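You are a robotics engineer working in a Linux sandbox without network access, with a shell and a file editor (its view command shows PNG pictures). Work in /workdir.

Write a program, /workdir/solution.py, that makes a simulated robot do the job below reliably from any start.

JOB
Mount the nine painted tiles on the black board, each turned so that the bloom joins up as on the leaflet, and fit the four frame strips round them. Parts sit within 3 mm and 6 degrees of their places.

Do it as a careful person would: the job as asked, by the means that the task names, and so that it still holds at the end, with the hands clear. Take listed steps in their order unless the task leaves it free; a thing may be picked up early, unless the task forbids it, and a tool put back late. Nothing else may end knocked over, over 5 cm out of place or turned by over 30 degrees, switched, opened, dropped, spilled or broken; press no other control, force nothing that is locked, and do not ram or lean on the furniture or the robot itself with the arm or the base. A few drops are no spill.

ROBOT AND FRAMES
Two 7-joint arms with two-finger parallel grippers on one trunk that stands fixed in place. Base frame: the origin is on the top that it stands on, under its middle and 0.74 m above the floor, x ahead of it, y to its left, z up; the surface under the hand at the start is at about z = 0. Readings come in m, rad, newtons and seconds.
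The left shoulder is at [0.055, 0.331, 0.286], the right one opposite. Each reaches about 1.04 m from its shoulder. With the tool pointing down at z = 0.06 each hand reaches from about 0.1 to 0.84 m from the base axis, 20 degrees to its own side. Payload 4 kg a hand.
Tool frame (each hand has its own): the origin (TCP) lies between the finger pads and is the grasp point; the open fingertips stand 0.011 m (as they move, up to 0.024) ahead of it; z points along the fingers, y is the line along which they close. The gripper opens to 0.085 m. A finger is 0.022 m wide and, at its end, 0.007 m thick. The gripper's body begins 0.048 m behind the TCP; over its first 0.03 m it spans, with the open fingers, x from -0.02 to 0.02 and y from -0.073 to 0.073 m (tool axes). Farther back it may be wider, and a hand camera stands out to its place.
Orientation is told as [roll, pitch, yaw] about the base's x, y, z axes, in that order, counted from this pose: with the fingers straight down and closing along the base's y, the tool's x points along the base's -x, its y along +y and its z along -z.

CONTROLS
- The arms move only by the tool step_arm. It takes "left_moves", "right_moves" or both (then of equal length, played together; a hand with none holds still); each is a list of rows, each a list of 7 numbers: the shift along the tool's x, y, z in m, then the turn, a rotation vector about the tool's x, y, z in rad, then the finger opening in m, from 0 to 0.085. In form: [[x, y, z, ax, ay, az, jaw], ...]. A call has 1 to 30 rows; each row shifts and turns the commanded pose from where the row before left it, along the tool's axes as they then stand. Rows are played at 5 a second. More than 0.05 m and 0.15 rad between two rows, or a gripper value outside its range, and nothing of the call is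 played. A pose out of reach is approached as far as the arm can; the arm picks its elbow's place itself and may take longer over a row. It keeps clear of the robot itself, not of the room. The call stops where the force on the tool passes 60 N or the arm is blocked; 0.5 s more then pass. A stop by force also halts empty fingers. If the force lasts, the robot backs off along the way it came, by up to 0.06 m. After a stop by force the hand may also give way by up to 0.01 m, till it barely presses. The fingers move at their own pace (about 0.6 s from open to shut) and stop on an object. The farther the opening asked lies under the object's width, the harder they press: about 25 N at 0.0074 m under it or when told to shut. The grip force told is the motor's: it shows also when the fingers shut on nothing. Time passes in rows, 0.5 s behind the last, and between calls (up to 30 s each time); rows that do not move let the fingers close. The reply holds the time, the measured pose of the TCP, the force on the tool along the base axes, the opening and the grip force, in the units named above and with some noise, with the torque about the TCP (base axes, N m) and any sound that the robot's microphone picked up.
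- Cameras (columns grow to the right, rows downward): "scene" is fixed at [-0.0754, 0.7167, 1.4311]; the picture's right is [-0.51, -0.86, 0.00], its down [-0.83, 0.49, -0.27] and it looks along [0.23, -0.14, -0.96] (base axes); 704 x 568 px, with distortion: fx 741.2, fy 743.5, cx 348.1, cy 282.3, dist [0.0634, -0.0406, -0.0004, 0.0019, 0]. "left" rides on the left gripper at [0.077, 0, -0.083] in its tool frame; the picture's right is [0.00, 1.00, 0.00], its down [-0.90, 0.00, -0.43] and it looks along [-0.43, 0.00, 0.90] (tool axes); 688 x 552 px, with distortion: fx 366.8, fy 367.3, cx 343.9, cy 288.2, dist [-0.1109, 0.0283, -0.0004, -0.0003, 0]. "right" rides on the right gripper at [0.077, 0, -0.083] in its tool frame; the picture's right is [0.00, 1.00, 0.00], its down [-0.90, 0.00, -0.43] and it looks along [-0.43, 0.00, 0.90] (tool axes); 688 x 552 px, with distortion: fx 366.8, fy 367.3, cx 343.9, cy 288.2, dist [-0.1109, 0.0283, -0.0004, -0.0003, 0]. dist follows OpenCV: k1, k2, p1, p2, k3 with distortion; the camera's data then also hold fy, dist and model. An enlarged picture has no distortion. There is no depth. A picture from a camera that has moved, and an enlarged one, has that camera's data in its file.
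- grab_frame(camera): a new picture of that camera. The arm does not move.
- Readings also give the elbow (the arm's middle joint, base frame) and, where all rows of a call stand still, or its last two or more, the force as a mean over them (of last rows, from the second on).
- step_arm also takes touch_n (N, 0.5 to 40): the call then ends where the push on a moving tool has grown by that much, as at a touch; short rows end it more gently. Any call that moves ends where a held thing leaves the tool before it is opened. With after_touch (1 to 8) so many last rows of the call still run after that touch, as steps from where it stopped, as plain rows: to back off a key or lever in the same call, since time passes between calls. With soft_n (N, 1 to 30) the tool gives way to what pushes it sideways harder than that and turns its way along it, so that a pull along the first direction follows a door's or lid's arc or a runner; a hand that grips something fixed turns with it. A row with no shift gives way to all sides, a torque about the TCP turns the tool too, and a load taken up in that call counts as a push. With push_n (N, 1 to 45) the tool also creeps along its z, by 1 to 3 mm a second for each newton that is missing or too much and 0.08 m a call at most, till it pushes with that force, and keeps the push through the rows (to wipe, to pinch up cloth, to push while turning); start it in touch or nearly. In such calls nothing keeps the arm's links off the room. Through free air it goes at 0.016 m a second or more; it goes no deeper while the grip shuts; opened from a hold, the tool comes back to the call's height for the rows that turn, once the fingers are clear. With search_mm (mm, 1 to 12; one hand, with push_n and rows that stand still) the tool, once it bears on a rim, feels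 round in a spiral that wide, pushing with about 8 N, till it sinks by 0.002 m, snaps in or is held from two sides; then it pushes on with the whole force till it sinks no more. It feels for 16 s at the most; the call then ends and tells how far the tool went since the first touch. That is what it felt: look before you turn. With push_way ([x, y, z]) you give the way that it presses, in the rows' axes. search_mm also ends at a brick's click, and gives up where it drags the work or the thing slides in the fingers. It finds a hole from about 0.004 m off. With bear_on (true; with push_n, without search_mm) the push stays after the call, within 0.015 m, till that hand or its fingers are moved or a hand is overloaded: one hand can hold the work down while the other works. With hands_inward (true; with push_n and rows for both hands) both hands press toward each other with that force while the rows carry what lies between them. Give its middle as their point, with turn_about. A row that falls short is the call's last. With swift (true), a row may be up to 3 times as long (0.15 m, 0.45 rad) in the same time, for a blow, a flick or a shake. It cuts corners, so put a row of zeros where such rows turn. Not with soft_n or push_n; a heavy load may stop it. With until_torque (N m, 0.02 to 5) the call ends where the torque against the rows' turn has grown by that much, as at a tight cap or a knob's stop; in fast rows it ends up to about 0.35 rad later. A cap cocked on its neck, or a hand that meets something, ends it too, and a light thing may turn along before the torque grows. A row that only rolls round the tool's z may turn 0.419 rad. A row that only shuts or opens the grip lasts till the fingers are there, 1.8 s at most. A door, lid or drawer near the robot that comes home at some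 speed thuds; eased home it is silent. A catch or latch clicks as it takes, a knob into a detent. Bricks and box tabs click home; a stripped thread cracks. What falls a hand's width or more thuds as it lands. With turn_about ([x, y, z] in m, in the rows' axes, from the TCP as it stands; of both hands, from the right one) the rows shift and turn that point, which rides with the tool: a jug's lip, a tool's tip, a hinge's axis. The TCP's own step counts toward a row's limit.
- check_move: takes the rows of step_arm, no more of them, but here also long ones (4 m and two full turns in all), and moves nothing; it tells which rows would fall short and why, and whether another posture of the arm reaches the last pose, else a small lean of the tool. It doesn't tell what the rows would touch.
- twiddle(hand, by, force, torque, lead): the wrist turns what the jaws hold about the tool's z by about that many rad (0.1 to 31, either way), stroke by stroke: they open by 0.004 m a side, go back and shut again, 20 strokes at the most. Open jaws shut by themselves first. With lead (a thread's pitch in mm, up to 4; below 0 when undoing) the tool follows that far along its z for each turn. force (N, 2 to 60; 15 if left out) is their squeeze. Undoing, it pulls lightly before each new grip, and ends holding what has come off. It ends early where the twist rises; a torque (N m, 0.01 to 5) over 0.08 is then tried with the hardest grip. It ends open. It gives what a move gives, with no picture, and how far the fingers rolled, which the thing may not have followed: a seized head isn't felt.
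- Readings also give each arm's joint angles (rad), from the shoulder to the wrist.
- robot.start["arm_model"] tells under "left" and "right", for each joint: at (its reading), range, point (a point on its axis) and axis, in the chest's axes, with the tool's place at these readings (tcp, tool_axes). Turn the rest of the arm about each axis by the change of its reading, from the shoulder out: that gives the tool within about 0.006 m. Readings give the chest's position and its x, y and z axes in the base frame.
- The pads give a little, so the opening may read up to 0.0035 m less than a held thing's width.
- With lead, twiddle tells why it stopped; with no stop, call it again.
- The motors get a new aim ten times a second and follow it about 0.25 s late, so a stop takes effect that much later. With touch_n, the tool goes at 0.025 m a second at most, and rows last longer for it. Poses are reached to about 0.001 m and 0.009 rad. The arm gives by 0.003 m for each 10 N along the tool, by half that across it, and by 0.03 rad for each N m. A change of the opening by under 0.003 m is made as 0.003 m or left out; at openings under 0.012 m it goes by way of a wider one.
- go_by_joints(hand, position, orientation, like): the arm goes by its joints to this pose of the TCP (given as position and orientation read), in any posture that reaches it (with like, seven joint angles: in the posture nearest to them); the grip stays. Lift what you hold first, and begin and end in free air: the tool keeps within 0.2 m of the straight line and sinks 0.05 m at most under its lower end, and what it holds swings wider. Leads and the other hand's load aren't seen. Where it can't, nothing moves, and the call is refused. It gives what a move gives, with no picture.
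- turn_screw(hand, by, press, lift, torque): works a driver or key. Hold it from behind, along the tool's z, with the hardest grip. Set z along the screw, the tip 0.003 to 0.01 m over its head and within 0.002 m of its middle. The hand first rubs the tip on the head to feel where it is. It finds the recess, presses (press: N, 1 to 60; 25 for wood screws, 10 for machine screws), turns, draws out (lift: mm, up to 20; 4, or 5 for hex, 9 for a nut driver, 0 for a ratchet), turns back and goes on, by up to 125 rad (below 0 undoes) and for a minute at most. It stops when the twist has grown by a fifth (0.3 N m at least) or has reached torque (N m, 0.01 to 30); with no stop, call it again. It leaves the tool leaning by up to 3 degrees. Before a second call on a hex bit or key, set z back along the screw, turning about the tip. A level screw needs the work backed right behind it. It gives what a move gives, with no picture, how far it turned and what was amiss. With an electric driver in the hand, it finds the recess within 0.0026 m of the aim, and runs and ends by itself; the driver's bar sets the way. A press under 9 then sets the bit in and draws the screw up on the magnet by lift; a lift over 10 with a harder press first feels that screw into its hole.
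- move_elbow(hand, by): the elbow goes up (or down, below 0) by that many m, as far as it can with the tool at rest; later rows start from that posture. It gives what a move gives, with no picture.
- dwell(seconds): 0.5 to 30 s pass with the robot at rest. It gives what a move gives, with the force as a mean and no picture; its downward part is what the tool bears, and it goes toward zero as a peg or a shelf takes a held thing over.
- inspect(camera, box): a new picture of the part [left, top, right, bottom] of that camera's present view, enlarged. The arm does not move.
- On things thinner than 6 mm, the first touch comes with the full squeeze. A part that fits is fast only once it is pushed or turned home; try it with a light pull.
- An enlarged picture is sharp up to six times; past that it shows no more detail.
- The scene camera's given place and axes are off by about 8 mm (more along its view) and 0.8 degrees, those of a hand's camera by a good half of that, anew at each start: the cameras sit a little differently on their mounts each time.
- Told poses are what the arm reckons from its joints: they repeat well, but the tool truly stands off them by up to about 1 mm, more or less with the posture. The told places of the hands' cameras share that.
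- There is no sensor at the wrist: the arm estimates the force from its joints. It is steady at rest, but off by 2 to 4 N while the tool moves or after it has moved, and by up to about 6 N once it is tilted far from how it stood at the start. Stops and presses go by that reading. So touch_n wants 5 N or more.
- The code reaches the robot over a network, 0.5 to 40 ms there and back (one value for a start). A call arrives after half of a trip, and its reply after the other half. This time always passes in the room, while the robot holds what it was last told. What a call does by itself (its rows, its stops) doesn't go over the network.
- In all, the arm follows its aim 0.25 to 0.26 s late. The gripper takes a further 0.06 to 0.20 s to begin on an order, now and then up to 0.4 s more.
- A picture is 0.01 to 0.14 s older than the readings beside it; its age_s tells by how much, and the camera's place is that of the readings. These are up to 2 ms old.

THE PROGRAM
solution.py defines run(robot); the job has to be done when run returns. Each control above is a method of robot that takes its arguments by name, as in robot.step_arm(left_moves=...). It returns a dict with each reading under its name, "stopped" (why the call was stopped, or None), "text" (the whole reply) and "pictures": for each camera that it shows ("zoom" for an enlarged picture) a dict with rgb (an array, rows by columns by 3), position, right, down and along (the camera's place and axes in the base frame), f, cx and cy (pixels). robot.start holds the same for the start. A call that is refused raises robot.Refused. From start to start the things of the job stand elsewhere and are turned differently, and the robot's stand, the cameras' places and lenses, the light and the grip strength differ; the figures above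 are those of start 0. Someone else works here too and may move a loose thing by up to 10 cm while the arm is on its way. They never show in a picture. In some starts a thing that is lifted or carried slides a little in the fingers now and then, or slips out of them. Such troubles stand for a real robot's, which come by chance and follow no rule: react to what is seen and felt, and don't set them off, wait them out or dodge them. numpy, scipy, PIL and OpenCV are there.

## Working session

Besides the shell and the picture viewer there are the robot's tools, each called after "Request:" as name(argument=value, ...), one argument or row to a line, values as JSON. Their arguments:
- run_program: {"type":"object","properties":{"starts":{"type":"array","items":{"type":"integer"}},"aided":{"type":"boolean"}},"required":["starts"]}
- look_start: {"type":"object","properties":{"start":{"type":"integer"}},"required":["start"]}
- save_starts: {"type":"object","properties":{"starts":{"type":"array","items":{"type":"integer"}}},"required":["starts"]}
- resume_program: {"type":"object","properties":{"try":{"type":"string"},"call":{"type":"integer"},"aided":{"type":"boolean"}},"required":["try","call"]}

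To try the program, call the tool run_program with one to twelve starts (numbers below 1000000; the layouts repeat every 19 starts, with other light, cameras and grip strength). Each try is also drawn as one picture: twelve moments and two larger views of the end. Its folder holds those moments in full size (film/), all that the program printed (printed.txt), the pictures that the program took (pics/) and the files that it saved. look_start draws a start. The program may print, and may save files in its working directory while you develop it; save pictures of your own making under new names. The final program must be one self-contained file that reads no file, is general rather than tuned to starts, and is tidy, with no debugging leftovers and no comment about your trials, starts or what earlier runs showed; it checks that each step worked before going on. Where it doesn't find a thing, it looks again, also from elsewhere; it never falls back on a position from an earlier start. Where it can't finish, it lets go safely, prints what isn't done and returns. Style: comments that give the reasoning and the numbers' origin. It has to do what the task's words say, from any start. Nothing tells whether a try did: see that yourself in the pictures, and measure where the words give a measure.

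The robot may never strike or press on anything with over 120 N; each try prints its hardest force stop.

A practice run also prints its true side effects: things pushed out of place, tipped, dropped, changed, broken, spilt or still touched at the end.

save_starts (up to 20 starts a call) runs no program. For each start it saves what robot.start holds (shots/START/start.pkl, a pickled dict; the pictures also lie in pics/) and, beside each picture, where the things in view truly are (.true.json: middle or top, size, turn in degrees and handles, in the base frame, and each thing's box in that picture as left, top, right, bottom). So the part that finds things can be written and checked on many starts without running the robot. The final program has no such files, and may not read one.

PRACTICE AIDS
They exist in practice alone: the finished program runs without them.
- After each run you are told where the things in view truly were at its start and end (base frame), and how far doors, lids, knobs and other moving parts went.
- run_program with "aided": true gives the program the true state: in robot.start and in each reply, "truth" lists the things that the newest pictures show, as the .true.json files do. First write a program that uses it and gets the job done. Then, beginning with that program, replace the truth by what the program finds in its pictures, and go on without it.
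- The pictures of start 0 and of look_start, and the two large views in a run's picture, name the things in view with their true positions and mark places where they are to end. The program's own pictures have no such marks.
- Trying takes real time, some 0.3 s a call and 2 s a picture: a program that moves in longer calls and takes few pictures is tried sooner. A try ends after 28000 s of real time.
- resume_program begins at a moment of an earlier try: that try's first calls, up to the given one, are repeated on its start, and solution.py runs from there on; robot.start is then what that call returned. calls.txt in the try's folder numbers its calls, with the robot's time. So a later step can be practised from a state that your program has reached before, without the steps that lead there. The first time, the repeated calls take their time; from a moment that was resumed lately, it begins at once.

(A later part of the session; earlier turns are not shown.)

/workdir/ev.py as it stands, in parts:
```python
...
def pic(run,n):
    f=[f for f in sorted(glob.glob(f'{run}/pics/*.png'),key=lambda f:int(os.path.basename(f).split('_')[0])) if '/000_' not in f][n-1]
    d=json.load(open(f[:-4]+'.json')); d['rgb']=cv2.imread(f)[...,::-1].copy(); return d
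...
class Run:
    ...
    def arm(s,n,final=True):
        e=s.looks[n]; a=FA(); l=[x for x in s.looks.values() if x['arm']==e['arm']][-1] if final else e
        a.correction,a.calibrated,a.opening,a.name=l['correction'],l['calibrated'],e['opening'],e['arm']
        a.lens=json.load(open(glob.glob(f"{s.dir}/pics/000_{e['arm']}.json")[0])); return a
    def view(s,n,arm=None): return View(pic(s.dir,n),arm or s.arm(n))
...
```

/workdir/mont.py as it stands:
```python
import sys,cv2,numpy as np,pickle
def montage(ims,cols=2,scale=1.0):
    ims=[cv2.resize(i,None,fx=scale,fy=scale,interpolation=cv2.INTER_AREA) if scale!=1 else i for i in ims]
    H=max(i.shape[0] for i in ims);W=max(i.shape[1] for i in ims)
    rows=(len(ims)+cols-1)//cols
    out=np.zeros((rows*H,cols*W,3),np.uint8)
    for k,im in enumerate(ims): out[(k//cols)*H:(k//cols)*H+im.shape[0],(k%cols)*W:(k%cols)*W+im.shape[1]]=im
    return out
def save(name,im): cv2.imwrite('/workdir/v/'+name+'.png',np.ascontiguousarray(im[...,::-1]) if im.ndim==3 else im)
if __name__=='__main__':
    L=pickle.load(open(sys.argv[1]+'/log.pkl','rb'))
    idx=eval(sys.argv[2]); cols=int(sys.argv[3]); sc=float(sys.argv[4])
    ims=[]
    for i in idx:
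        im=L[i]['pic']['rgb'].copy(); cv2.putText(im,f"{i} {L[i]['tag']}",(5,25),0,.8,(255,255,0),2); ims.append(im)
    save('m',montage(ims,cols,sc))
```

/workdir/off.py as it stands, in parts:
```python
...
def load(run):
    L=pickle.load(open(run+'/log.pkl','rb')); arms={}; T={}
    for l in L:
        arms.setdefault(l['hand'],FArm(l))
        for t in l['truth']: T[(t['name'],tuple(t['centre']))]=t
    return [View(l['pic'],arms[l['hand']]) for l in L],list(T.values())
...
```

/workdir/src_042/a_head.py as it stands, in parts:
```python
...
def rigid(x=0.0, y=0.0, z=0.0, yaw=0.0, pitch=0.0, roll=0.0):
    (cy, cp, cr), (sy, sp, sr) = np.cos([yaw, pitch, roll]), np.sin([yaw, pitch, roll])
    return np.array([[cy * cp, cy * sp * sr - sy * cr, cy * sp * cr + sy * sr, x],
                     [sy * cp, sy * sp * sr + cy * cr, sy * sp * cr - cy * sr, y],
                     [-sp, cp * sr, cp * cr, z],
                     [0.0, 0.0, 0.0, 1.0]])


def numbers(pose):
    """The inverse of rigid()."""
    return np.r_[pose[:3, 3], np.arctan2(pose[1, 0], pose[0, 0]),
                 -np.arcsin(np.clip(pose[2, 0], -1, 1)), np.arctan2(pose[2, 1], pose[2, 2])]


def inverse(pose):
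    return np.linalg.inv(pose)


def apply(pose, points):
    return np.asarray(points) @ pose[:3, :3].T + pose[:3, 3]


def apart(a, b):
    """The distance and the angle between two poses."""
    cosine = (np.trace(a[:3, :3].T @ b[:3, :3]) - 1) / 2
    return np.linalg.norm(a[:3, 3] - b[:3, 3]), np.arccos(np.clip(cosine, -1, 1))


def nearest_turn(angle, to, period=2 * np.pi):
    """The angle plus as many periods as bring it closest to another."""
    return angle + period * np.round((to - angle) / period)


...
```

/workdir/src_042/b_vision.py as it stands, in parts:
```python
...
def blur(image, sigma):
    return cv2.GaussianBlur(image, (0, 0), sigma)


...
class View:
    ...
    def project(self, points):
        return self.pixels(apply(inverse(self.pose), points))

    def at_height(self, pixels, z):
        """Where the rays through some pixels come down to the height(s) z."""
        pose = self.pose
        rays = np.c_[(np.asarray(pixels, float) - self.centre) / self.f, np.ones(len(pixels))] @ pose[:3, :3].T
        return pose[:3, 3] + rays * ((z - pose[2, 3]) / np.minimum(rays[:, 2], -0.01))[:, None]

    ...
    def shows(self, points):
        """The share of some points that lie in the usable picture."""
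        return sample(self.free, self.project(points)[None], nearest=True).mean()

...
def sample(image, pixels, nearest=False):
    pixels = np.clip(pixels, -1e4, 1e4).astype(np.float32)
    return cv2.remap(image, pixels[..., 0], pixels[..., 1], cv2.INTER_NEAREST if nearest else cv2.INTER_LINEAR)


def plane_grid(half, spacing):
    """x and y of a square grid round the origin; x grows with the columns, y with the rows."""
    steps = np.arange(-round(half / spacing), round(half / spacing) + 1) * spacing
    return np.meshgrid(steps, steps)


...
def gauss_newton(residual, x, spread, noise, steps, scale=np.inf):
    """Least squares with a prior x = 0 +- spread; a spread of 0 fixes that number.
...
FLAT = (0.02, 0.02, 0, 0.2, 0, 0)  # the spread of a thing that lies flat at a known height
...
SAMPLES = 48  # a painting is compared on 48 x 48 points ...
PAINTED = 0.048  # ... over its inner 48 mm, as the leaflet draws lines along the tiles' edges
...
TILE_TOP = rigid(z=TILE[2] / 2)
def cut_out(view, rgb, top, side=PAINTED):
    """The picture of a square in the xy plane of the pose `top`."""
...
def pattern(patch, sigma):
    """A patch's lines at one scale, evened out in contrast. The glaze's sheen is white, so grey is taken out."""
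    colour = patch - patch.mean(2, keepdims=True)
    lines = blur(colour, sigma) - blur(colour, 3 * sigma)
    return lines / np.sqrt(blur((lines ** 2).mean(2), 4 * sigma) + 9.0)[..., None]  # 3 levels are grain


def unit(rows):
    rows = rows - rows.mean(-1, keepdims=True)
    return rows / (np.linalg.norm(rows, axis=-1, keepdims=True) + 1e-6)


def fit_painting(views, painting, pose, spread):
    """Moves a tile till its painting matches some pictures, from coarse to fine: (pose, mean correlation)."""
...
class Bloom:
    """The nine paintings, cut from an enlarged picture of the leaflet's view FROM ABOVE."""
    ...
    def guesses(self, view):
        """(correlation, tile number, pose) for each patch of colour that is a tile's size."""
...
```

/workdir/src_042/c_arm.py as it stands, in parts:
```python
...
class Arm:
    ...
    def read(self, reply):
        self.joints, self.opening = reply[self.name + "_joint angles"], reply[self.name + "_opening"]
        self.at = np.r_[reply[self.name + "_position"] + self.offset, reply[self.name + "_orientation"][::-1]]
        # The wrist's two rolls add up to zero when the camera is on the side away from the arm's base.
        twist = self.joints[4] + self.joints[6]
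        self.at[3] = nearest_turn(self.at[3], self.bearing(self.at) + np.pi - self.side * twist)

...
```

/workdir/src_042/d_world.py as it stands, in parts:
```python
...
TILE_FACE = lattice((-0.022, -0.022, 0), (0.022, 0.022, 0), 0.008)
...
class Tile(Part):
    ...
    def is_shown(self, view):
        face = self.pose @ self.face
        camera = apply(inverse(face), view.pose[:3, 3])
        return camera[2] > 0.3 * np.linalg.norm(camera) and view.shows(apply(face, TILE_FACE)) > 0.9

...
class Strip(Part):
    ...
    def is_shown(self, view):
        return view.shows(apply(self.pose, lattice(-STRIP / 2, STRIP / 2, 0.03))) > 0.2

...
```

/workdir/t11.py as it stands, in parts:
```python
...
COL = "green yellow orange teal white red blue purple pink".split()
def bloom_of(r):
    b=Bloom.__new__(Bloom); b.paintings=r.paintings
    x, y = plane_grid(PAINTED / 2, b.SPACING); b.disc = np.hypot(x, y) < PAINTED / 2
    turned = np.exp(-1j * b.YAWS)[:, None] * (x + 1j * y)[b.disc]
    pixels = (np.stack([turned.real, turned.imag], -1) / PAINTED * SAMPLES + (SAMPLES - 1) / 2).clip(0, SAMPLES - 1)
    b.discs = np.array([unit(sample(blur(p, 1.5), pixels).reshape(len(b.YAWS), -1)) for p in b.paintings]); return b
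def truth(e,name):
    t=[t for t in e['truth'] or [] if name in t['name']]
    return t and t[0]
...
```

Request:
run_program(
  starts=[100014],
  aided=true,
)

```text
start 100014: the program ran to its end; ended at 1126 s after 740 calls; force stops 0; side effects: none; picture: runs/043_start100014/film.png
truly, at the start (base frame, m): black mounting board middle [0.397, -0.002, 0.018], turned -97.0 degrees; blue bloom tile middle [0.169, 0.374, 0.01], turned 98.0 degrees; purple bloom tile middle [0.567, 0.278, 0.01], turned 36.0 degrees; pink bloom tile middle [0.336, 0.321, 0.01], turned 72.0 degrees; teal bloom tile middle [0.316, 0.191, 0.01], turned 28.0 degrees; white bloom tile middle [0.452, 0.223, 0.01], turned -32.0 degrees; red bloom tile middle [0.075, 0.192, 0.01], turned -82.0 degrees; green bloom tile middle [0.215, 0.24, 0.01], turned -147.0 degrees; yellow bloom tile middle [0.536, 0.428, 0.01], turned -48.0 degrees; orange bloom tile middle [0.197, -0.026, 0.01], turned 13.0 degrees; oak frame strip middle [0.257, -0.176, 0.011], turned -1.0 degrees; oak frame strip middle [0.306, -0.245, 0.011], turned -179.0 degrees; oak frame strip middle [0.266, -0.285, 0.011], turned 1.0 degrees; oak frame strip middle [0.386, -0.382, 0.011], turned 155.0 degrees; leaflet middle [0.673, -0.048, 0.133], turned -94.0 degrees
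truly, at the end (base frame, m): black mounting board middle [0.397, -0.002, 0.018], turned -97.0 degrees; blue bloom tile middle [0.339, 0.072, 0.023], turned -96.0 degrees; purple bloom tile middle [0.331, 0.006, 0.023], turned -97.0 degrees; pink bloom tile middle [0.324, -0.061, 0.023], turned -97.0 degrees; teal bloom tile middle [0.405, 0.064, 0.023], turned -97.0 degrees; white bloom tile middle [0.397, -0.002, 0.023], turned -97.0 degrees; red bloom tile middle [0.389, -0.067, 0.023], turned -98.0 degrees; green bloom tile middle [0.471, 0.056, 0.023], turned -96.0 degrees; yellow bloom tile middle [0.463, -0.009, 0.023], turned -97.0 degrees; orange bloom tile middle [0.456, -0.075, 0.023], turned -96.0 degrees; oak frame strip middle [0.384, -0.114, 0.024], turned 173.0 degrees; oak frame strip middle [0.509, -0.015, 0.024], turned -96.0 degrees; oak frame strip middle [0.285, 0.011, 0.024], turned 83.0 degrees; oak frame strip middle [0.41, 0.11, 0.024], turned -7.0 degrees; painted clock face middle [0.358, -0.535, 0.048], turned -90.0 degrees; face rest middle [0.358, -0.535, 0.023], turned -90.0 degrees
```

```bash
cd /workdir; grep -n -i "yellow\|calib\|leaflet\|survey\|TROUBLE" runs/043_start100014/dev.txt | cut -c1-200 | head -40; grep -n "^\[.*found " runs/043_start100014/dev.txt | cut -c1-140|head -14
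```

```text
2:[51 p14 24s] survey 14 board (394.6 -3.8 0.0 | -96.3 0.0 0.0) panel (600.3 -141.3 60.0 | -92.8 -0.0 60.0) disc (356.1 -532.5 0.4 | 0.0 -0.0 0.0)
3:[69 p20 33s] calib left True (3.1 -3.3 2.4 | -0.7 -0.1 -0.1) board (396.2 -1.7 0.3 | -96.5 -0.0 0.0) true(397 -2 18 | -97 t0) [1653, 1725, 1324]/[1716, 1785, 1326]
4:[93 p26 45s] calib right True (0.4 3.7 3.3 | 0.1 -0.2 0.3) board (397.3 -2.9 0.4 | -96.5 -0.0 0.0) true(397 -2 18 | -97 t0) [1724, 1740, 1321]/[1778, 1793, 1322]
5:[101 p28 50s] leaflet (599.6 -143.9 62.8 | -93.5 0.1 59.8) [97]/[97]
8:[101 p28 67s] found yellow 0 None 
20:[148 p42 121s] sighted yellow 0 None 
127:[479 p110 381s] sighted yellow 0 (535.4 426.6 9.8 | -48.3 -0.2 -0.7) true(536 428 10 | -48 t0)
132:[483 p111 396s] sighted yellow 0 None 
133:[487 p112 403s] sighted yellow 0 None 
134:[490 p113 412s] sighted yellow 0 None 
135:[493 p114 418s] sighted yellow 0 None 
136:[502 p115 429s] sighted yellow 0 (535.1 426.9 10.5 | -47.8 -0.1 -0.4) true(536 428 10 | -48 t0)
137:[520 p119 442s] found3d yellow True 0 (535.3 427.0 10.5 | -47.8 -0.2 -0.6) true(536 428 10 | -48 t0) m0.30
138:[520 p119 442s]   SEAT yellow False []
151:[595 p139 523s] PLAN yellow True left (0.0 0.0 19.8 | 0.0 -0.0 0.0) 0.070 0 (462.8 -9.7 23.4 | -96.4 -0.0 0.0) lift [0. 0.]
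159:[622 p144 538s]   track yellow True 0 (462.3 -8.9 23.4 | -96.6 -0.0 0.0) true(463 -9 23 | -97 t0) m0.73
160:[622 p144 538s]   SEAT yellow True ['(-0.4 0.5 -0.0 | -0.1 -0.0 0.0)']
204:[733 p165 607s]   track yellow True 0 (463.5 -9.8 23.4 | -96.5 -0.0 0.0) true(463 -9 23 | -97 t0) m0.96
205:[733 p165 607s]   SEAT yellow True ['(-0.4 0.5 -0.0 | 0.1 -0.0 0.0)']
7:[101 p28 67s] found green 0 (213.5 240.5 10.0 | -147.3 -0.0 0.0) true(215 240 10 | -147 t0)
8:[101 p28 67s] found yellow 0 None 
9:[101 p28 67s] found orange 0 (196.9 -26.7 10.0 | 13.1 -0.0 0.0) true(197 -26 10 | 13 t0)
10:[101 p28 67s] found teal 0 (315.3 190.8 10.0 | 28.3 -0.0 0.0) true(316 191 10 | 28 t0)
11:[101 p28 67s] found white 0 (451.5 222.8 10.0 | -32.3 -0.0 0.0) true(452 223 10 | -32 t0)
12:[101 p28 67s] found red 0 (73.8 192.0 10.0 | -82.2 -0.0 0.0) true(75 192 10 | -82 t0)
13:[101 p28 67s] found blue 0 (167.1 373.0 10.0 | 98.2 -0.0 0.0) true(169 374 10 | 98 t0)
14:[101 p28 67s] found purple 0 (566.0 277.5 10.0 | 36.1 -0.0 0.0) true(567 278 10 | 36 t0)
15:[101 p28 67s] found pink 0 (335.7 321.7 10.0 | 72.3 -0.0 0.0) true(336 321 10 | 72 t0)
16:[101 p28 67s] found strip1 0 (255.8 -176.1 11.0 | -1.3 -0.0 0.0) true(257 -176 11 | -1 t0)
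17:[101 p28 67s] found strip2 0 (265.6 -285.2 11.0 | 1.0 -0.0 0.0) true(266 -285 11 | 1 t0)
18:[101 p28 67s] found strip3 0 (305.6 -245.9 11.0 | -178.5 -0.0 0.0) true(306 -245 11 | -179 t0)
19:[101 p28 67s] found strip4 0 (385.9 -382.9 11.0 | 154.9 -0.0 0.0) true(386 -382 11 | 155 t0)
```

```bash
cd /workdir; cat t11.py | head -30; cat > t46.py <<'EOF'
from ev import *
import sys
R=Run(sys.argv[1]); k=int(sys.argv[2]); true=rigid(*map(float,sys.argv[3:5]),0.01,np.radians(float(sys.argv[5])))
b=Bloom.__new__(Bloom)
src=open('src/b_vision.py').read()
# rebuild the bloom from the logged paintings
b.paintings=R.paintings
x, y = plane_grid(PAINTED / 2, b.SPACING); b.disc = np.hypot(x, y) < PAINTED / 2
turned = np.exp(-1j * b.YAWS)[:, None] * (x + 1j * y)[b.disc]
pixels = (np.stack([turned.real, turned.imag], -1) / PAINTED * SAMPLES + (SAMPLES - 1) / 2).clip(0, SAMPLES - 1)
b.discs = np.array([unit(sample(blur(p, 1.5), pixels).reshape(len(b.YAWS), -1)) for p in b.paintings])
ims=[cv2.resize(np.uint8(b.paintings[k].clip(0,255)),(144,144),interpolation=cv2.INTER_CUBIC)]
t=Tile('t',[],painting=b.paintings[k],pose=true)
for n in sorted(R.looks):
    if n>int(sys.argv[6]): break
    try: v=R.view(n)
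    except Exception as e: print(n,e); continue
    if not t.is_shown(v): continue
    g=[(round(float(l),2),int(num),round(np.degrees(nearest_turn(numbers(p)[3]-numbers(true)[3],0))),round(apart(p,true)[0]*1e3)) for l,num,p in b.guesses(v) if apart(p,true)[0]<.04]
    p,m=fit_painting([v],b.paintings[k],true,FLAT)
    print(n,v.arm.name,'d%.2f'%apart(v.pose,true)[0],'m%.2f'%m,g)
    ims.append(cv2.resize(cut_out(v,v.rgb,p@TILE_TOP),(144,144),interpolation=cv2.INTER_CUBIC))
while len(ims)%8: ims.append(ims[0]*0)
save('m',np.vstack([np.hstack(ims[i:i+8]) for i in range(0,len(ims),8)]))
EOF
python3 t46.py 043_start100014 1 0.536 0.428 -48 140
```

```text
from ev import *
COL = "green yellow orange teal white red blue purple pink".split()
def bloom_of(r):
    b=Bloom.__new__(Bloom); b.paintings=r.paintings
    x, y = plane_grid(PAINTED / 2, b.SPACING); b.disc = np.hypot(x, y) < PAINTED / 2
    turned = np.exp(-1j * b.YAWS)[:, None] * (x + 1j * y)[b.disc]
    pixels = (np.stack([turned.real, turned.imag], -1) / PAINTED * SAMPLES + (SAMPLES - 1) / 2).clip(0, SAMPLES - 1)
    b.discs = np.array([unit(sample(blur(p, 1.5), pixels).reshape(len(b.YAWS), -1)) for p in b.paintings]); return b
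def truth(e,name):
    t=[t for t in e['truth'] or [] if name in t['name']]
    return t and t[0]
if __name__=='__main__':
  out=[]
  for key in sys.argv[1:]:
    r=Run(key); b=bloom_of(r)
    for p in range(1,15):
        v=r.view(p); e=r.looks[p]
        if not v.arm.calibrated: continue
        for s,n,g in b.guesses(v):
            if s<0.4 or v.shows(apply(g,TILE_FACE))<.9: continue
            pose,m=fit_painting(v,b.paintings[n],g,FLAT); t=truth(e,COL[n]+' bloom')
            near=bool(t) and np.linalg.norm(pose[:3,3]-t['centre'])<.01
            ok=near and abs(nearest_turn(numbers(pose)[3]-np.radians(t['yaw']),0))<.15
            out.append((np.linalg.norm(v.pose[:3,3]-pose[:3,3]),m,s,ok+near,n,int(ok)+int(near)))
  out=np.array(out,float)
  for lo,hi in ((0,.42),(.42,.48),(.48,.54),(.54,.62),(.62,2)):
    o=out[(out[:,0]>lo)&(out[:,0]<=hi)]
    print(lo,hi)
    for k,name in ((2,'true'),(1,'wrong turn'),(0,'false')):
        m=np.sort(o[o[:,5]==k,1]); print('  ',name,len(m),np.round(m[:8] if k==2 else m[::-1][:6],2))
9 left d0.49 m0.29 [(0.95, 1, -2, 2), (0.9, 1, 38, 7)]
10 left d0.45 m0.40 [(0.96, 1, -2, 3), (0.9, 1, 38, 6)]
11 left d0.47 m0.24 [(0.95, 1, -2, 3), (0.89, 1, 38, 6)]
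12 left d0.44 m0.33 [(0.96, 1, -2, 1), (0.89, 1, 38, 5)]
37 left d0.55 m0.52 [(0.97, 1, -2, 1), (0.9, 1, 38, 5)]
39 left d0.45 m0.47 [(0.97, 1, -2, 1), (0.89, 1, 38, 6)]
40 left d0.40 m0.24 [(0.95, 1, -2, 2), (0.89, 1, 38, 5), (0.81, 1, 108, 15), (0.8, 1, -42, 15)]
41 left d0.55 m0.37 [(0.97, 1, -2, 1), (0.89, 1, 38, 7)]
42 left d0.54 m0.20 [(0.95, 1, -2, 1), (0.89, 1, 38, 6)]
68 left d0.28 m0.29 [(0.95, 1, -2, 1), (0.89, 1, 28, 8), (0.88, 1, 38, 6), (0.86, 1, -12, 7), (0.51, 1, -172, 33), (0.48, 1, 128, 28)]
77 left d0.40 m0.28 [(0.95, 1, -2, 2), (0.89, 1, 38, 6), (0.84, 1, 18, 15), (0.8, 1, 148, 14), (0.78, 1, 88, 17), (0.75, 1, -172, 14), (0.75, 1, 58, 15), (0.73, 1, 128, 16)]
78 right d0.37 m0.98 [(0.98, 1, -2, 0), (0.88, 1, 38, 6), (0.8, 1, -12, 14), (0.79, 1, 178, 15), (0.79, 1, 38, 17), (0.77, 1, 28, 14), (0.76, 1, -142, 15), (0.74, 1, 78, 17)]
79 right d0.36 m0.98 [(0.98, 1, -2, 2), (0.88, 1, 38, 6), (0.8, 1, 38, 16), (0.79, 1, 178, 14), (0.77, 1, 58, 14), (0.75, 1, -2, 19), (0.73, 2, -152, 20), (0.68, 2, -112, 20)]
102 right d0.62 m0.76 [(0.99, 1, -2, 2), (0.88, 1, 38, 6), (0.76, 1, 8, 18), (0.72, 1, 48, 18)]
103 left d0.59 m0.61 [(0.98, 1, -2, 3), (0.89, 1, 38, 6)]
105 left d0.46 m0.32 [(0.96, 1, -2, 1), (0.9, 1, 38, 7)]
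106 left d0.41 m0.32 [(0.96, 1, -2, 3), (0.9, 1, 38, 7)]
108 left d0.49 m0.31 [(0.96, 1, -2, 0), (0.88, 1, 38, 6)]
111 left d0.30 m0.33 [(0.96, 1, -2, 3), (0.89, 1, 38, 5), (0.77, 1, 118, 17), (0.76, 1, 38, 16), (0.76, 1, 78, 18), (0.74, 1, 178, 17), (0.73, 1, 78, 16), (0.7, 1, -142, 17)]
112 left d0.30 m0.38 [(0.96, 1, -2, 2), (0.88, 1, 38, 5), (0.78, 1, 118, 16), (0.77, 1, 78, 17)]
113 left d0.30 m0.26 [(0.95, 1, -2, 3), (0.88, 1, 38, 6), (0.8, 1, 118, 14), (0.78, 1, -42, 14), (0.73, 1, 38, 17), (0.7, 1, 78, 17)]
114 left d0.30 m0.32 [(0.96, 1, -2, 1), (0.88, 1, 38, 4), (0.81, 1, 108, 14), (0.8, 1, -42, 14)]
115 right d0.30 m0.98 [(0.99, 1, -2, 0), (0.88, 1, 38, 7), (0.79, 1, 38, 17), (0.77, 1, 178, 17), (0.76, 1, 78, 19), (0.75, 1, -2, 20), (0.73, 1, 118, 19), (0.73, 1, -142, 17)]
116 right d0.28 m0.99 [(0.99, 1, -2, 3), (0.88, 1, 38, 6), (0.81, 1, 38, 16), (0.77, 1, 178, 17), (0.77, 1, -2, 19), (0.77, 1, 88, 19), (0.72, 1, -142, 17), (0.72, 1, 148, 24)]
117 left d0.28 m0.50 [(0.97, 1, -2, 1), (0.88, 1, 38, 5), (0.78, 1, 108, 16), (0.74, 1, -22, 18)]
118 left d0.28 m0.32 [(0.96, 1, -2, 1), (0.89, 1, 38, 5)]
119 left d0.28 m0.72 [(0.97, 1, -2, 4), (0.89, 1, 38, 7), (0.82, 1, 98, 13), (0.82, 1, -32, 13)]
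140 left d0.19 m0.56 [(0.96, 1, -2, 2), (0.9, 1, 38, 6), (0.82, 1, -42, 13), (0.81, 1, 98, 13), (0.74, 1, 68, 20), (0.7, 1, -12, 24), (0.7, 1, 28, 19), (0.7, 1, -102, 21)]
```

View /workdir/v/m.png

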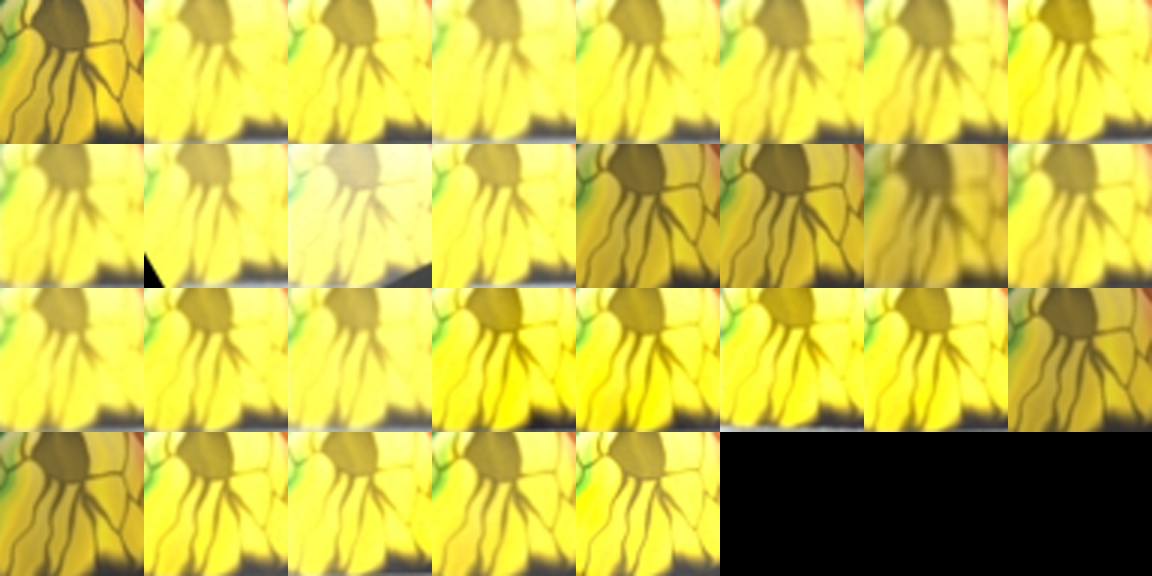

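```bash
cd /workdir; cat > t47.py <<'EOF'
from ev import *
R=Run('043_start100014')
ims=[pic(R.dir,n)['rgb'] for n in (10,111,115,140,68,144)]
for i in ims: print(np.percentile(i.reshape(-1,3),[50,90,99],axis=0).tolist(), i.mean())
ims=[cv2.resize(i,(458,368)) for i in ims]
save('m',np.vstack([np.hstack(ims[:3]),np.hstack(ims[3:])]))
EOF
python3 t47.py
```

```text
[[168.0, 171.0, 168.0], [255.0, 255.0, 255.0], [255.0, 255.0, 255.0]] 166.80373869509043
[[220.0, 230.0, 233.0], [251.0, 254.0, 254.0], [255.0, 255.0, 255.0]] 198.03273069739356
[[140.0, 142.0, 139.0], [187.0, 184.0, 176.0], [201.0, 198.0, 191.0]] 129.00320364284912
[[214.0, 222.0, 224.0], [235.0, 244.0, 246.0], [255.0, 255.0, 255.0]] 195.7336087588473
[[203.0, 213.0, 217.0], [222.0, 232.0, 237.0], [254.0, 253.0, 253.0]] 188.41734425907202
[[128.0, 130.0, 100.0], [254.0, 253.0, 254.0], [255.0, 255.0, 255.0]] 130.89981550528032
```

View /workdir/v/m.png

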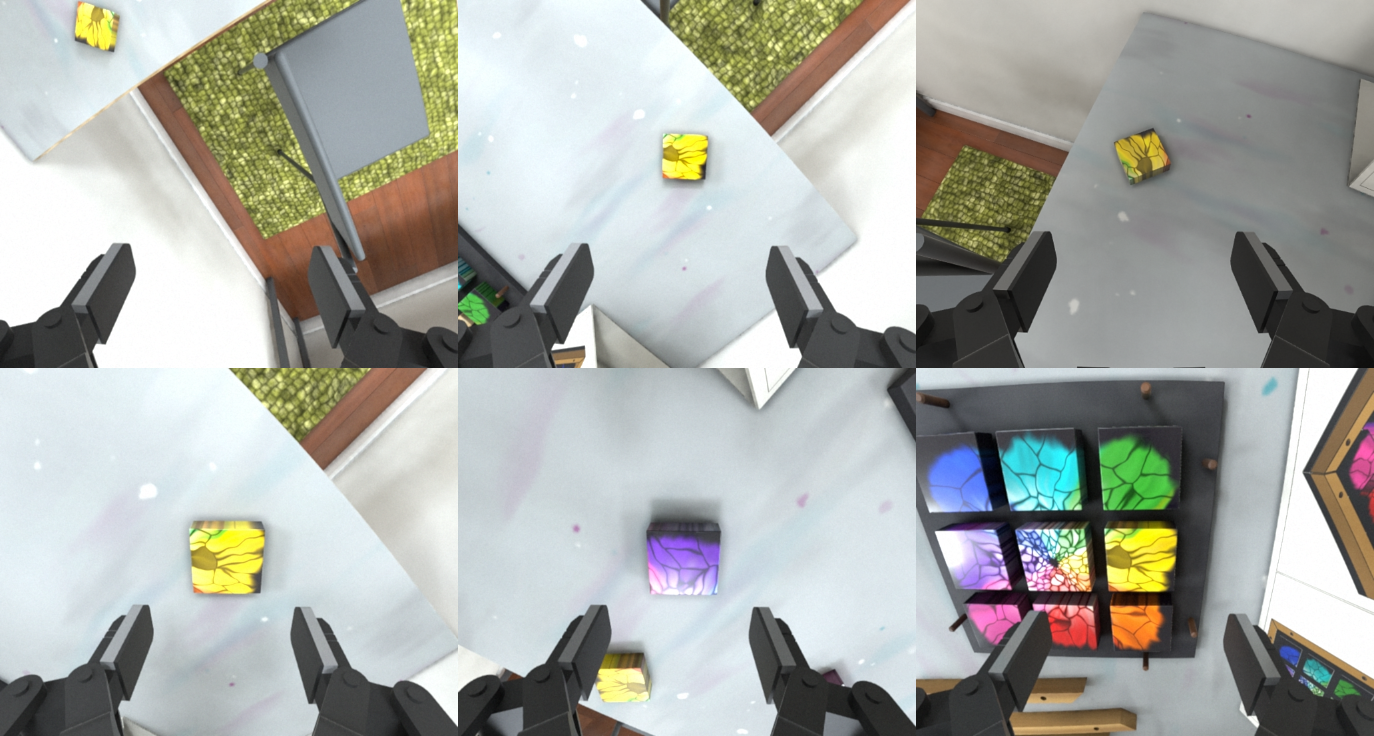

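```bash
cd /workdir; cat > t48.py <<'EOF'
import glob,cv2,numpy as np,os
out=[]
for d in sorted(glob.glob('runs/0[34]*')):
    fs=sorted(glob.glob(d+'/pics/*.png'),key=lambda f:int(os.path.basename(f).split('_')[0]))
    r={}
    for side in ('left','right'):
        f=[x for x in fs if x.endswith(side+'.png')][1:9]
        if f: r[side]=np.mean([(cv2.imread(x).max(2)>=250).mean() for x in f]),np.mean([cv2.imread(x).mean() for x in f])
    if len(r)==2: out.append((max(r['left'][0],r['right'][0]),d,os.path.exists(d+'/ev.pkl'),r))
out.sort(reverse=True)
for o in out[:22]: print(o[1],o[2],{k:(round(v[0],2),round(v[1])) for k,v in o[3].items()})
print(len(out), np.round(np.percentile([v[1] for o in out for v in o[3].values()],[0,5,25,50,75,95,100])))
for o in sorted(out,key=lambda o:min(v[1] for v in o[3].values()))[:6]: print(o[1],o[2],{k:(round(v[0],2),round(v[1])) for k,v in o[3].items()})
EOF
python3 t48.py; ls shots | wc -l
```

```text
runs/043_start100014 True {'left': (np.float64(0.15), 164), 'right': (np.float64(0.0), 117)}
runs/042_start100014 False {'left': (np.float64(0.14), 163), 'right': (np.float64(0.0), 116)}
runs/042_start100015 False {'left': (np.float64(0.01), 136), 'right': (np.float64(0.04), 137)}
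runs/032_start292 True {'left': (np.float64(0.04), 133), 'right': (np.float64(0.01), 126)}
runs/033_start300 True {'left': (np.float64(0.01), 122), 'right': (np.float64(0.03), 134)}
runs/040_start100007 False {'left': (np.float64(0.02), 132), 'right': (np.float64(0.0), 116)}
runs/040_start100000 False {'left': (np.float64(0.02), 136), 'right': (np.float64(0.0), 116)}
runs/037_start331 True {'left': (np.float64(0.02), 131), 'right': (np.float64(0.0), 124)}
runs/032_start295 True {'left': (np.float64(0.02), 117), 'right': (np.float64(0.0), 111)}
runs/042_start100016 False {'left': (np.float64(0.01), 128), 'right': (np.float64(0.01), 133)}
runs/038_start343 True {'left': (np.float64(0.01), 133), 'right': (np.float64(0.01), 121)}
runs/035_start321 True {'left': (np.float64(0.01), 125), 'right': (np.float64(0.0), 118)}
runs/033_start303 True {'left': (np.float64(0.0), 121), 'right': (np.float64(0.01), 124)}
runs/037_start323 True {'left': (np.float64(0.01), 129), 'right': (np.float64(0.0), 106)}
runs/035_start319 True {'left': (np.float64(0.01), 129), 'right': (np.float64(0.0), 126)}
runs/042_start100010 False {'left': (np.float64(0.01), 136), 'right': (np.float64(0.0), 119)}
runs/040_start100004 False {'left': (np.float64(0.0), 115), 'right': (np.float64(0.01), 129)}
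runs/042_start100012 False {'left': (np.float64(0.01), 129), 'right': (np.float64(0.0), 99)}
runs/038_start355 True {'left': (np.float64(0.0), 125), 'right': (np.float64(0.01), 122)}
runs/035_start317 True {'left': (np.float64(0.01), 120), 'right': (np.float64(0.0), 121)}
runs/033_start298 True {'left': (np.float64(0.01), 115), 'right': (np.float64(0.0), 106)}
runs/035_start315 True {'left': (np.float64(0.0), 118), 'right': (np.float64(0.01), 128)}
57 [ 70.  99. 107. 116. 122. 135. 164.]
runs/033_start301 True {'left': (np.float64(0.0), 111), 'right': (np.float64(0.0), 70)}
runs/040_start100001 False {'left': (np.float64(0.0), 122), 'right': (np.float64(0.0), 92)}
runs/035_start307 True {'left': (np.float64(0.0), 93), 'right': (np.float64(0.0), 106)}
runs/038_start357 True {'left': (np.float64(0.0), 122), 'right': (np.float64(0.0), 94)}
runs/040_start100003 False {'left': (np.float64(0.0), 118), 'right': (np.float64(0.0), 96)}
runs/042_start100012 False {'left': (np.float64(0.01), 129), 'right': (np.float64(0.0), 99)}
25
```

Request:
save_starts(
  starts=[400,401,402,403,404,405,406,407,408,409,410,411,412,413,414,415,416,417,418,419],
)

```text
shots/400: start.pkl, pics/000_scene.true.json, pics/000_right.true.json, pics/000_left.true.json
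shots/401: start.pkl, pics/000_scene.true.json, pics/000_right.true.json, pics/000_left.true.json
shots/402: start.pkl, pics/000_scene.true.json, pics/000_right.true.json, pics/000_left.true.json
shots/403: start.pkl, pics/000_scene.true.json, pics/000_right.true.json, pics/000_left.true.json
shots/404: start.pkl, pics/000_scene.true.json, pics/000_right.true.json, pics/000_left.true.json
shots/405: start.pkl, pics/000_scene.true.json, pics/000_right.true.json, pics/000_left.true.json
shots/406: start.pkl, pics/000_scene.true.json, pics/000_right.true.json, pics/000_left.true.json
shots/407: start.pkl, pics/000_scene.true.json, pics/000_right.true.json, pics/000_left.true.json
shots/408: start.pkl, pics/000_scene.true.json, pics/000_right.true.json, pics/000_left.true.json
shots/409: start.pkl, pics/000_scene.true.json, pics/000_right.true.json, pics/000_left.true.json
shots/410: start.pkl, pics/000_scene.true.json, pics/000_right.true.json, pics/000_left.true.json
shots/411: start.pkl, pics/000_scene.true.json, pics/000_right.true.json, pics/000_left.true.json
shots/412: start.pkl, pics/000_scene.true.json, pics/000_right.true.json, pics/000_left.true.json
shots/413: start.pkl, pics/000_scene.true.json, pics/000_right.true.json, pics/000_left.true.json
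shots/414: start.pkl, pics/000_scene.true.json, pics/000_right.true.json, pics/000_left.true.json
shots/415: start.pkl, pics/000_scene.true.json, pics/000_right.true.json, pics/000_left.true.json
shots/416: start.pkl, pics/000_scene.true.json, pics/000_right.true.json, pics/000_left.true.json
shots/417: start.pkl, pics/000_scene.true.json, pics/000_right.true.json, pics/000_left.true.json
shots/418: start.pkl, pics/000_scene.true.json, pics/000_right.true.json, pics/000_left.true.json
shots/419: start.pkl, pics/000_scene.true.json, pics/000_right.true.json, pics/000_left.true.json
```

```bash
cd /workdir; cat > t49.py <<'EOF'
# collect sightings (true / wrong turn / false) from dev runs' sweeps
from t11 import *
out=[]
for key in sys.argv[2:]:
    r=Run(key); b=bloom_of(r); got=0
    ps=[p for p in sorted(r.looks) if p<=14]+[p for p in sorted(r.looks) if p>28][:200:9]
    for p in ps:
        try: v=r.view(p)
        except Exception: continue
        e=r.looks[p]
        if not e['truth']: continue
        for s,n,g in b.guesses(v):
            if s<0.4 or v.shows(apply(g,TILE_FACE))<.9: continue
            t=truth(e,COL[n]+' bloom')
            if t and (t['centre'][2]>.03 or t['tilt']>10): continue
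            if t and np.linalg.norm(g[:2,3]-t['centre'][:2])<.02:
                g=rigid(*v.at_height(v.project(g[None,:3,3]),t['centre'][2])[0],numbers(g)[3])
            out.append((key,p,n,s,g,t and (t['centre'],t['yaw'])))
    print(key,len(out),flush=True)
pickle.dump(out,open(sys.argv[1],'wb'))
EOF
python3 t49.py sight1.pkl 043_start100014 032_start292 033_start300 033_start301 035_start307 038_start357 037_start323 039_start372
```

```text
043_start100014 909
032_start292 1539
033_start300 2196
033_start301 2860
035_start307 3547
038_start357 4458
037_start323 5309
039_start372 6178
```

```bash
cd /workdir; cat > t50.py <<'EOF'
from t11 import *
import random
def exposed(painting, patch, sigma, mode):
    p = blur(painting, sigma) if sigma else painting
    if mode=='hist':
        ranks = p.reshape(-1,3).argsort(0).argsort(0)
        return np.take_along_axis(np.sort(patch.reshape(-1,3),0), ranks, 0).reshape(p.shape)
    if mode=='clip':
        out=p.copy()
        for c in range(3):
            share=(patch[...,c]<245).mean()
            out[...,c]=np.minimum(p[...,c],np.quantile(p[...,c],share))
        return out
    return p
def fp(views, painting, pose, spread, mode, k):
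    images, x = [view.rgb.astype(np.float32) for view in views], np.zeros(6)
    def patches(x): return [cut_out(view, rgb, pose @ TILE_TOP @ rigid(*x)) for view, rgb in zip(views, images)]
    for sigma in (3.0, 1.5, 0.8):
        wanted = np.concatenate([unit(pattern(exposed(painting, patch, k*apart(v.pose,pose)[0]/v.f/.001, mode), sigma).ravel()) for v,patch in zip(views,patches(x))])
        def misses(x): return np.concatenate([unit(pattern(patch, sigma).ravel()) for patch in patches(x)])-wanted
        x = gauss_newton(misses, x, spread, 0.05, 5)
    return pose @ TILE_TOP @ rigid(*x) @ inverse(TILE_TOP), 1 - (misses(x) ** 2).sum() / (2 * len(views))
if __name__=='__main__':
  data=pickle.load(open('sight1.pkl','rb')); random.seed(1)
  def label(pose,t):
    near=bool(t) and np.linalg.norm(pose[:2,3]-t[0][:2])<.008
    return int(near)+int(near and abs(nearest_turn(numbers(pose)[3]-np.radians(t[1]),0))<.2)
  data=[d for d in data if (label(d[4],d[5])==2 and (d[0].startswith('043') or random.random()<.5)) or random.random()<.15]
  variants=[eval(a) for a in sys.argv[2:]]
  res={v:[] for v in variants}; runs={}; last=None
  for key,p,n,s,g,t in data:
    r=runs.setdefault(key,None) or runs.__setitem__(key,Run(key)) or runs[key]
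    if last!=(key,p): v=r.view(p); last=(key,p)
    for var in variants:
        pose,m=fp([v],r.paintings[n],g,FLAT,*var)
        res[var].append((key,p,n,v.arm.name,apart(v.pose,pose)[0],m,label(pose,t),label(g,t),np.linalg.norm(pose[:2,3]-t[0][:2]) if t else 1))
  pickle.dump(res,open(sys.argv[1],'wb'))
EOF
cat > t51.py <<'EOF'
import pickle,sys,numpy as np
for f in sys.argv[1:]:
  for var,rows in pickle.load(open(f,'rb')).items():
    print(var)
    for name,sel in (('bright',lambda r:r[0].startswith('043') and r[3]=='left'),('other',lambda r:not(r[0].startswith('043') and r[3]=='left'))):
        for dn,lo,hi in (('near',0,.35),('far',.35,.6)):
            R=[r for r in rows if sel(r) and lo<r[4]<=hi]
            t=np.array([r[5] for r in R if r[6]==2]); w=np.sort([r[5] for r in R if r[6]<2])[::-1]
            print('  ',name,dn,'true',len(t),np.round(np.percentile(t,[0,3,10,25,50]),2),'err %.2f'%(1e3*np.median([r[8] for r in R if r[6]==2])),'false',len(w),np.round(w[:6],2))
EOF
export OMP_NUM_THREADS=1 OPENBLAS_NUM_THREADS=1
time (python3 t50.py ra.pkl "'no',0" "'hist',0" "'clip',0" & python3 t50.py rb.pkl "'no',.7" "'hist',.7" "'clip',.7"; wait); python3 t51.py ra.pkl rb.pkl
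```

```text
('no', 0)
   bright near true 4 [0.53 0.54 0.58 0.67 0.72] err 0.97 false 25 [0.31 0.27 0.22 0.21 0.19 0.17]
   bright far true 33 [0.23 0.29 0.34 0.59 0.75] err 1.11 false 41 [0.73 0.55 0.32 0.29 0.27 0.26]
   other near true 97 [0.61 0.66 0.89 0.93 0.96] err 1.02 false 186 [0.42 0.36 0.35 0.31 0.3  0.3 ]
   other far true 153 [0.45 0.68 0.8  0.86 0.9 ] err 0.92 false 516 [0.41 0.4  0.39 0.38 0.36 0.34]
('hist', 0)
   bright near true 4 [0.94 0.94 0.94 0.94 0.95] err 1.48 false 25 [0.23 0.2  0.2  0.17 0.15 0.14]
   bright far true 33 [0.67 0.69 0.77 0.9  0.92] err 1.34 false 41 [0.85 0.76 0.36 0.27 0.23 0.22]
   other near true 97 [0.18 0.46 0.61 0.88 0.97] err 1.03 false 187 [0.29 0.29 0.27 0.27 0.26 0.25]
   other far true 152 [0.25 0.55 0.81 0.89 0.92] err 0.94 false 517 [0.48 0.38 0.37 0.36 0.36 0.35]
('clip', 0)
   bright near true 4 [0.92 0.92 0.93 0.93 0.94] err 1.31 false 25 [0.28 0.27 0.22 0.21 0.2  0.19]
   bright far true 33 [0.68 0.71 0.82 0.88 0.88] err 1.19 false 41 [0.8  0.77 0.36 0.29 0.26 0.25]
   other near true 97 [0.61 0.66 0.9  0.94 0.96] err 1.02 false 186 [0.42 0.36 0.35 0.31 0.3  0.3 ]
   other far true 155 [0.44 0.74 0.82 0.87 0.9 ] err 0.91 false 514 [0.41 0.39 0.38 0.37 0.34 0.34]
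('no', 0.7)
   bright near true 4 [0.53 0.55 0.59 0.67 0.72] err 0.96 false 24 [0.32 0.27 0.21 0.2  0.18 0.17]
   bright far true 32 [0.26 0.32 0.37 0.65 0.79] err 1.09 false 43 [0.78 0.58 0.38 0.34 0.32 0.28]
   other near true 100 [0.32 0.62 0.89 0.93 0.97] err 1.03 false 183 [0.41 0.35 0.32 0.3  0.3  0.29]
   other far true 153 [0.55 0.75 0.84 0.9  0.94] err 0.89 false 516 [0.48 0.45 0.43 0.41 0.41 0.4 ]
('hist', 0.7)
   bright near true 4 [0.93 0.93 0.93 0.94 0.96] err 1.45 false 25 [0.22 0.2  0.18 0.18 0.15 0.13]
   bright far true 34 [0.64 0.76 0.8  0.94 0.96] err 1.27 false 39 [0.9  0.81 0.25 0.24 0.23 0.23]
   other near true 97 [0.11 0.44 0.56 0.88 0.97] err 1.02 false 188 [0.27 0.26 0.26 0.26 0.26 0.26]
   other far true 153 [0.15 0.59 0.8  0.91 0.95] err 0.92 false 514 [0.44 0.42 0.39 0.39 0.38 0.37]
('clip', 0.7)
   bright near true 4 [0.94 0.94 0.94 0.94 0.95] err 1.31 false 25 [0.28 0.25 0.21 0.2  0.18 0.17]
   bright far true 33 [0.74 0.76 0.85 0.92 0.93] err 1.20 false 41 [0.84 0.8  0.38 0.32 0.27 0.27]
   other near true 100 [0.32 0.62 0.89 0.94 0.97] err 1.03 false 183 [0.41 0.35 0.32 0.32 0.3  0.3 ]
   other far true 153 [0.57 0.79 0.87 0.92 0.94] err 0.89 false 516 [0.48 0.47 0.45 0.41 0.4  0.38]
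real	1m44.703s
user	3m26.858s
sys	0m0.543s
```

```bash
cd /workdir; python3 - <<'EOF'
import pickle,numpy as np
from ev import *
r=pickle.load(open('ra.pkl','rb'))[('clip',0)]
print([x for x in r if x[6]<2 and x[5]>.45])
print([ (x[0],x[1],x[2],x[3],round(x[4],2),round(x[5],2)) for x in r if x[6]==2 and x[5]<.72])
R=Run('043_start100014'); print([R.looks[p]['arm'] for p in (26,27) if p in R.looks]); print([np.percentile(p.reshape(-1,3),98,axis=0).round().tolist() for p in R.paintings])
EOF
cat > t52.py <<'EOF'
import glob,cv2,numpy as np,os,re
rows=[]
seen=set()
for d in sorted(glob.glob('shots/*')+glob.glob('runs/*')):
    n=int(re.findall(r'\d+',d)[-1])
    if n in seen or not os.path.exists(d+'/pics/000_left.png'): continue
    seen.add(n)
    for side in ('left','right'):
        im=cv2.imread(f'{d}/pics/000_{side}.png').astype(np.float32)[...,::-1]
        f=np.concatenate([im[500:545,20:80].reshape(-1,3),im[500:545,-80:-20].reshape(-1,3)])
        g=im.mean(2); hp=g-cv2.GaussianBlur(g,(0,0),1.5)
        noise=np.median(abs(hp[:300]))*1.48
        e=lambda s:np.percentile(np.hypot(*np.gradient(cv2.GaussianBlur(g,(0,0),s) if s else g))[350:,:],99.7)
        m=np.median(f,0); top=np.median(im[:330].reshape(-1,3),0)
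        rows.append((n,side,m.mean(),top.mean(),(im.max(2)>250).mean(),(m[0]+3)/(m[2]+3),(2*m[1]+6)/(m[0]+m[2]+6),noise,e(0)/e(2)))
names='finger top clipped r/b g noise sharp'.split()
for side in ('left','right'):
  R=[r for r in rows if r[1]==side]; print(side,len(R))
  for k,name in enumerate(names):
    s=sorted(R,key=lambda r:r[2+k]); f=lambda L:' '.join('%d:%.3g'%(r[0],r[2+k]) for r in L)
    print('  %-7s'%name,f(s[:4]),'| %.3g |'%s[len(s)//2][2+k],f(s[-4:]))
EOF
python3 t52.py
```

```text
[('043_start100014', 128, np.int64(7), 'left', np.float64(0.48493326530349934), np.float32(0.7657119), 0, 0, np.float64(0.021384413745986857)), ('043_start100014', 128, np.int64(2), 'left', np.float64(0.4672015791126845), np.float32(0.80020726), 0, 0, np.float64(0.020240486128386734))]
[('043_start100014', 9, np.int64(1), 'left', np.float64(0.49), np.float32(0.71)), ('043_start100014', 11, np.int64(1), 'left', np.float64(0.47), np.float32(0.68)), ('043_start100014', 65, np.int64(2), 'right', np.float64(0.19), np.float32(0.65)), ('043_start100014', 164, np.int64(5), 'right', np.float64(0.26), np.float32(0.66)), ('032_start292', 9, np.int64(7), 'left', np.float64(0.51), np.float32(0.44)), ('032_start292', 11, np.int64(1), 'left', np.float64(0.44), np.float32(0.7)), ('033_start300', 6, np.int64(5), 'right', np.float64(0.43), np.float32(0.59)), ('037_start323', 10, np.int64(1), 'left', np.float64(0.5), np.float32(0.66)), ('037_start323', 110, np.int64(3), 'left', np.float64(0.22), np.float32(0.61)), ('037_start323', 128, np.int64(5), 'left', np.float64(0.31), np.float32(0.61))]
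['right', 'left']
[[80.0, 150.0, 73.0], [254.0, 226.0, 94.0], [254.0, 126.0, 62.0], [138.0, 200.0, 195.0], [242.0, 226.0, 218.0], [222.0, 136.0, 147.0], [69.0, 95.0, 200.0], [229.0, 140.0, 192.0], [234.0, 95.0, 158.0]]
left 124
  finger  256:17.3 245:18.7 229:19.3 402:19.3 | 27 | 343:46 357:48 100015:51.3 100014:51.7
  top     4:96.7 256:97.7 307:99.3 405:106 | 130 | 190:154 407:157 209:162 100014:187
  clipped 1:0 104:0 126:0 167:0 | 0 | 243:0.00751 43:0.00813 7:0.00814 100014:0.0634
  r/b     302:0.867 190:0.895 316:0.933 209:0.952 | 1.09 | 403:1.24 14:1.24 417:1.27 6:1.77
  g       6:0.918 250:0.971 14:0.973 229:0.978 | 1.01 | 100009:1.05 256:1.05 416:1.06 323:1.06
  noise   408:0.737 413:0.792 266:0.793 321:0.795 | 1.63 | 13:2.57 100005:2.69 401:2.8 236:2.83
  sharp   100009:1.87 11:1.88 16:1.9 405:1.9 | 2.59 | 229:3.4 302:3.41 337:3.46 17:3.49
right 124
  finger  299:18 17:18.3 229:20 253:21 | 31.7 | 221:54 300:54 248:56.3 18:57
  top     301:79.3 357:94.3 224:96.7 235:97 | 122 | 248:151 300:152 410:153 407:169
  clipped 0:0 126:0 43:0 84:0 | 1.84e-05 | 300:0.0578 100015:0.0927 407:0.101 248:0.126
  r/b     310:0.833 400:0.922 288:0.941 401:0.943 | 1.07 | 17:1.21 224:1.22 243:1.22 291:1.23
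  g       301:0.96 100006:0.971 267:0.981 0:0.982 | 1.01 | 100009:1.04 238:1.04 14:1.04 17:1.05
  noise   315:0.761 331:0.764 302:0.765 14:0.772 | 1.31 | 292:2.4 252:2.45 100017:2.52 100013:2.73
  sharp   11:1.89 100016:1.91 222:1.92 416:1.93 | 2.6 | 293:3.38 298:3.5 303:3.69 343:3.74
```

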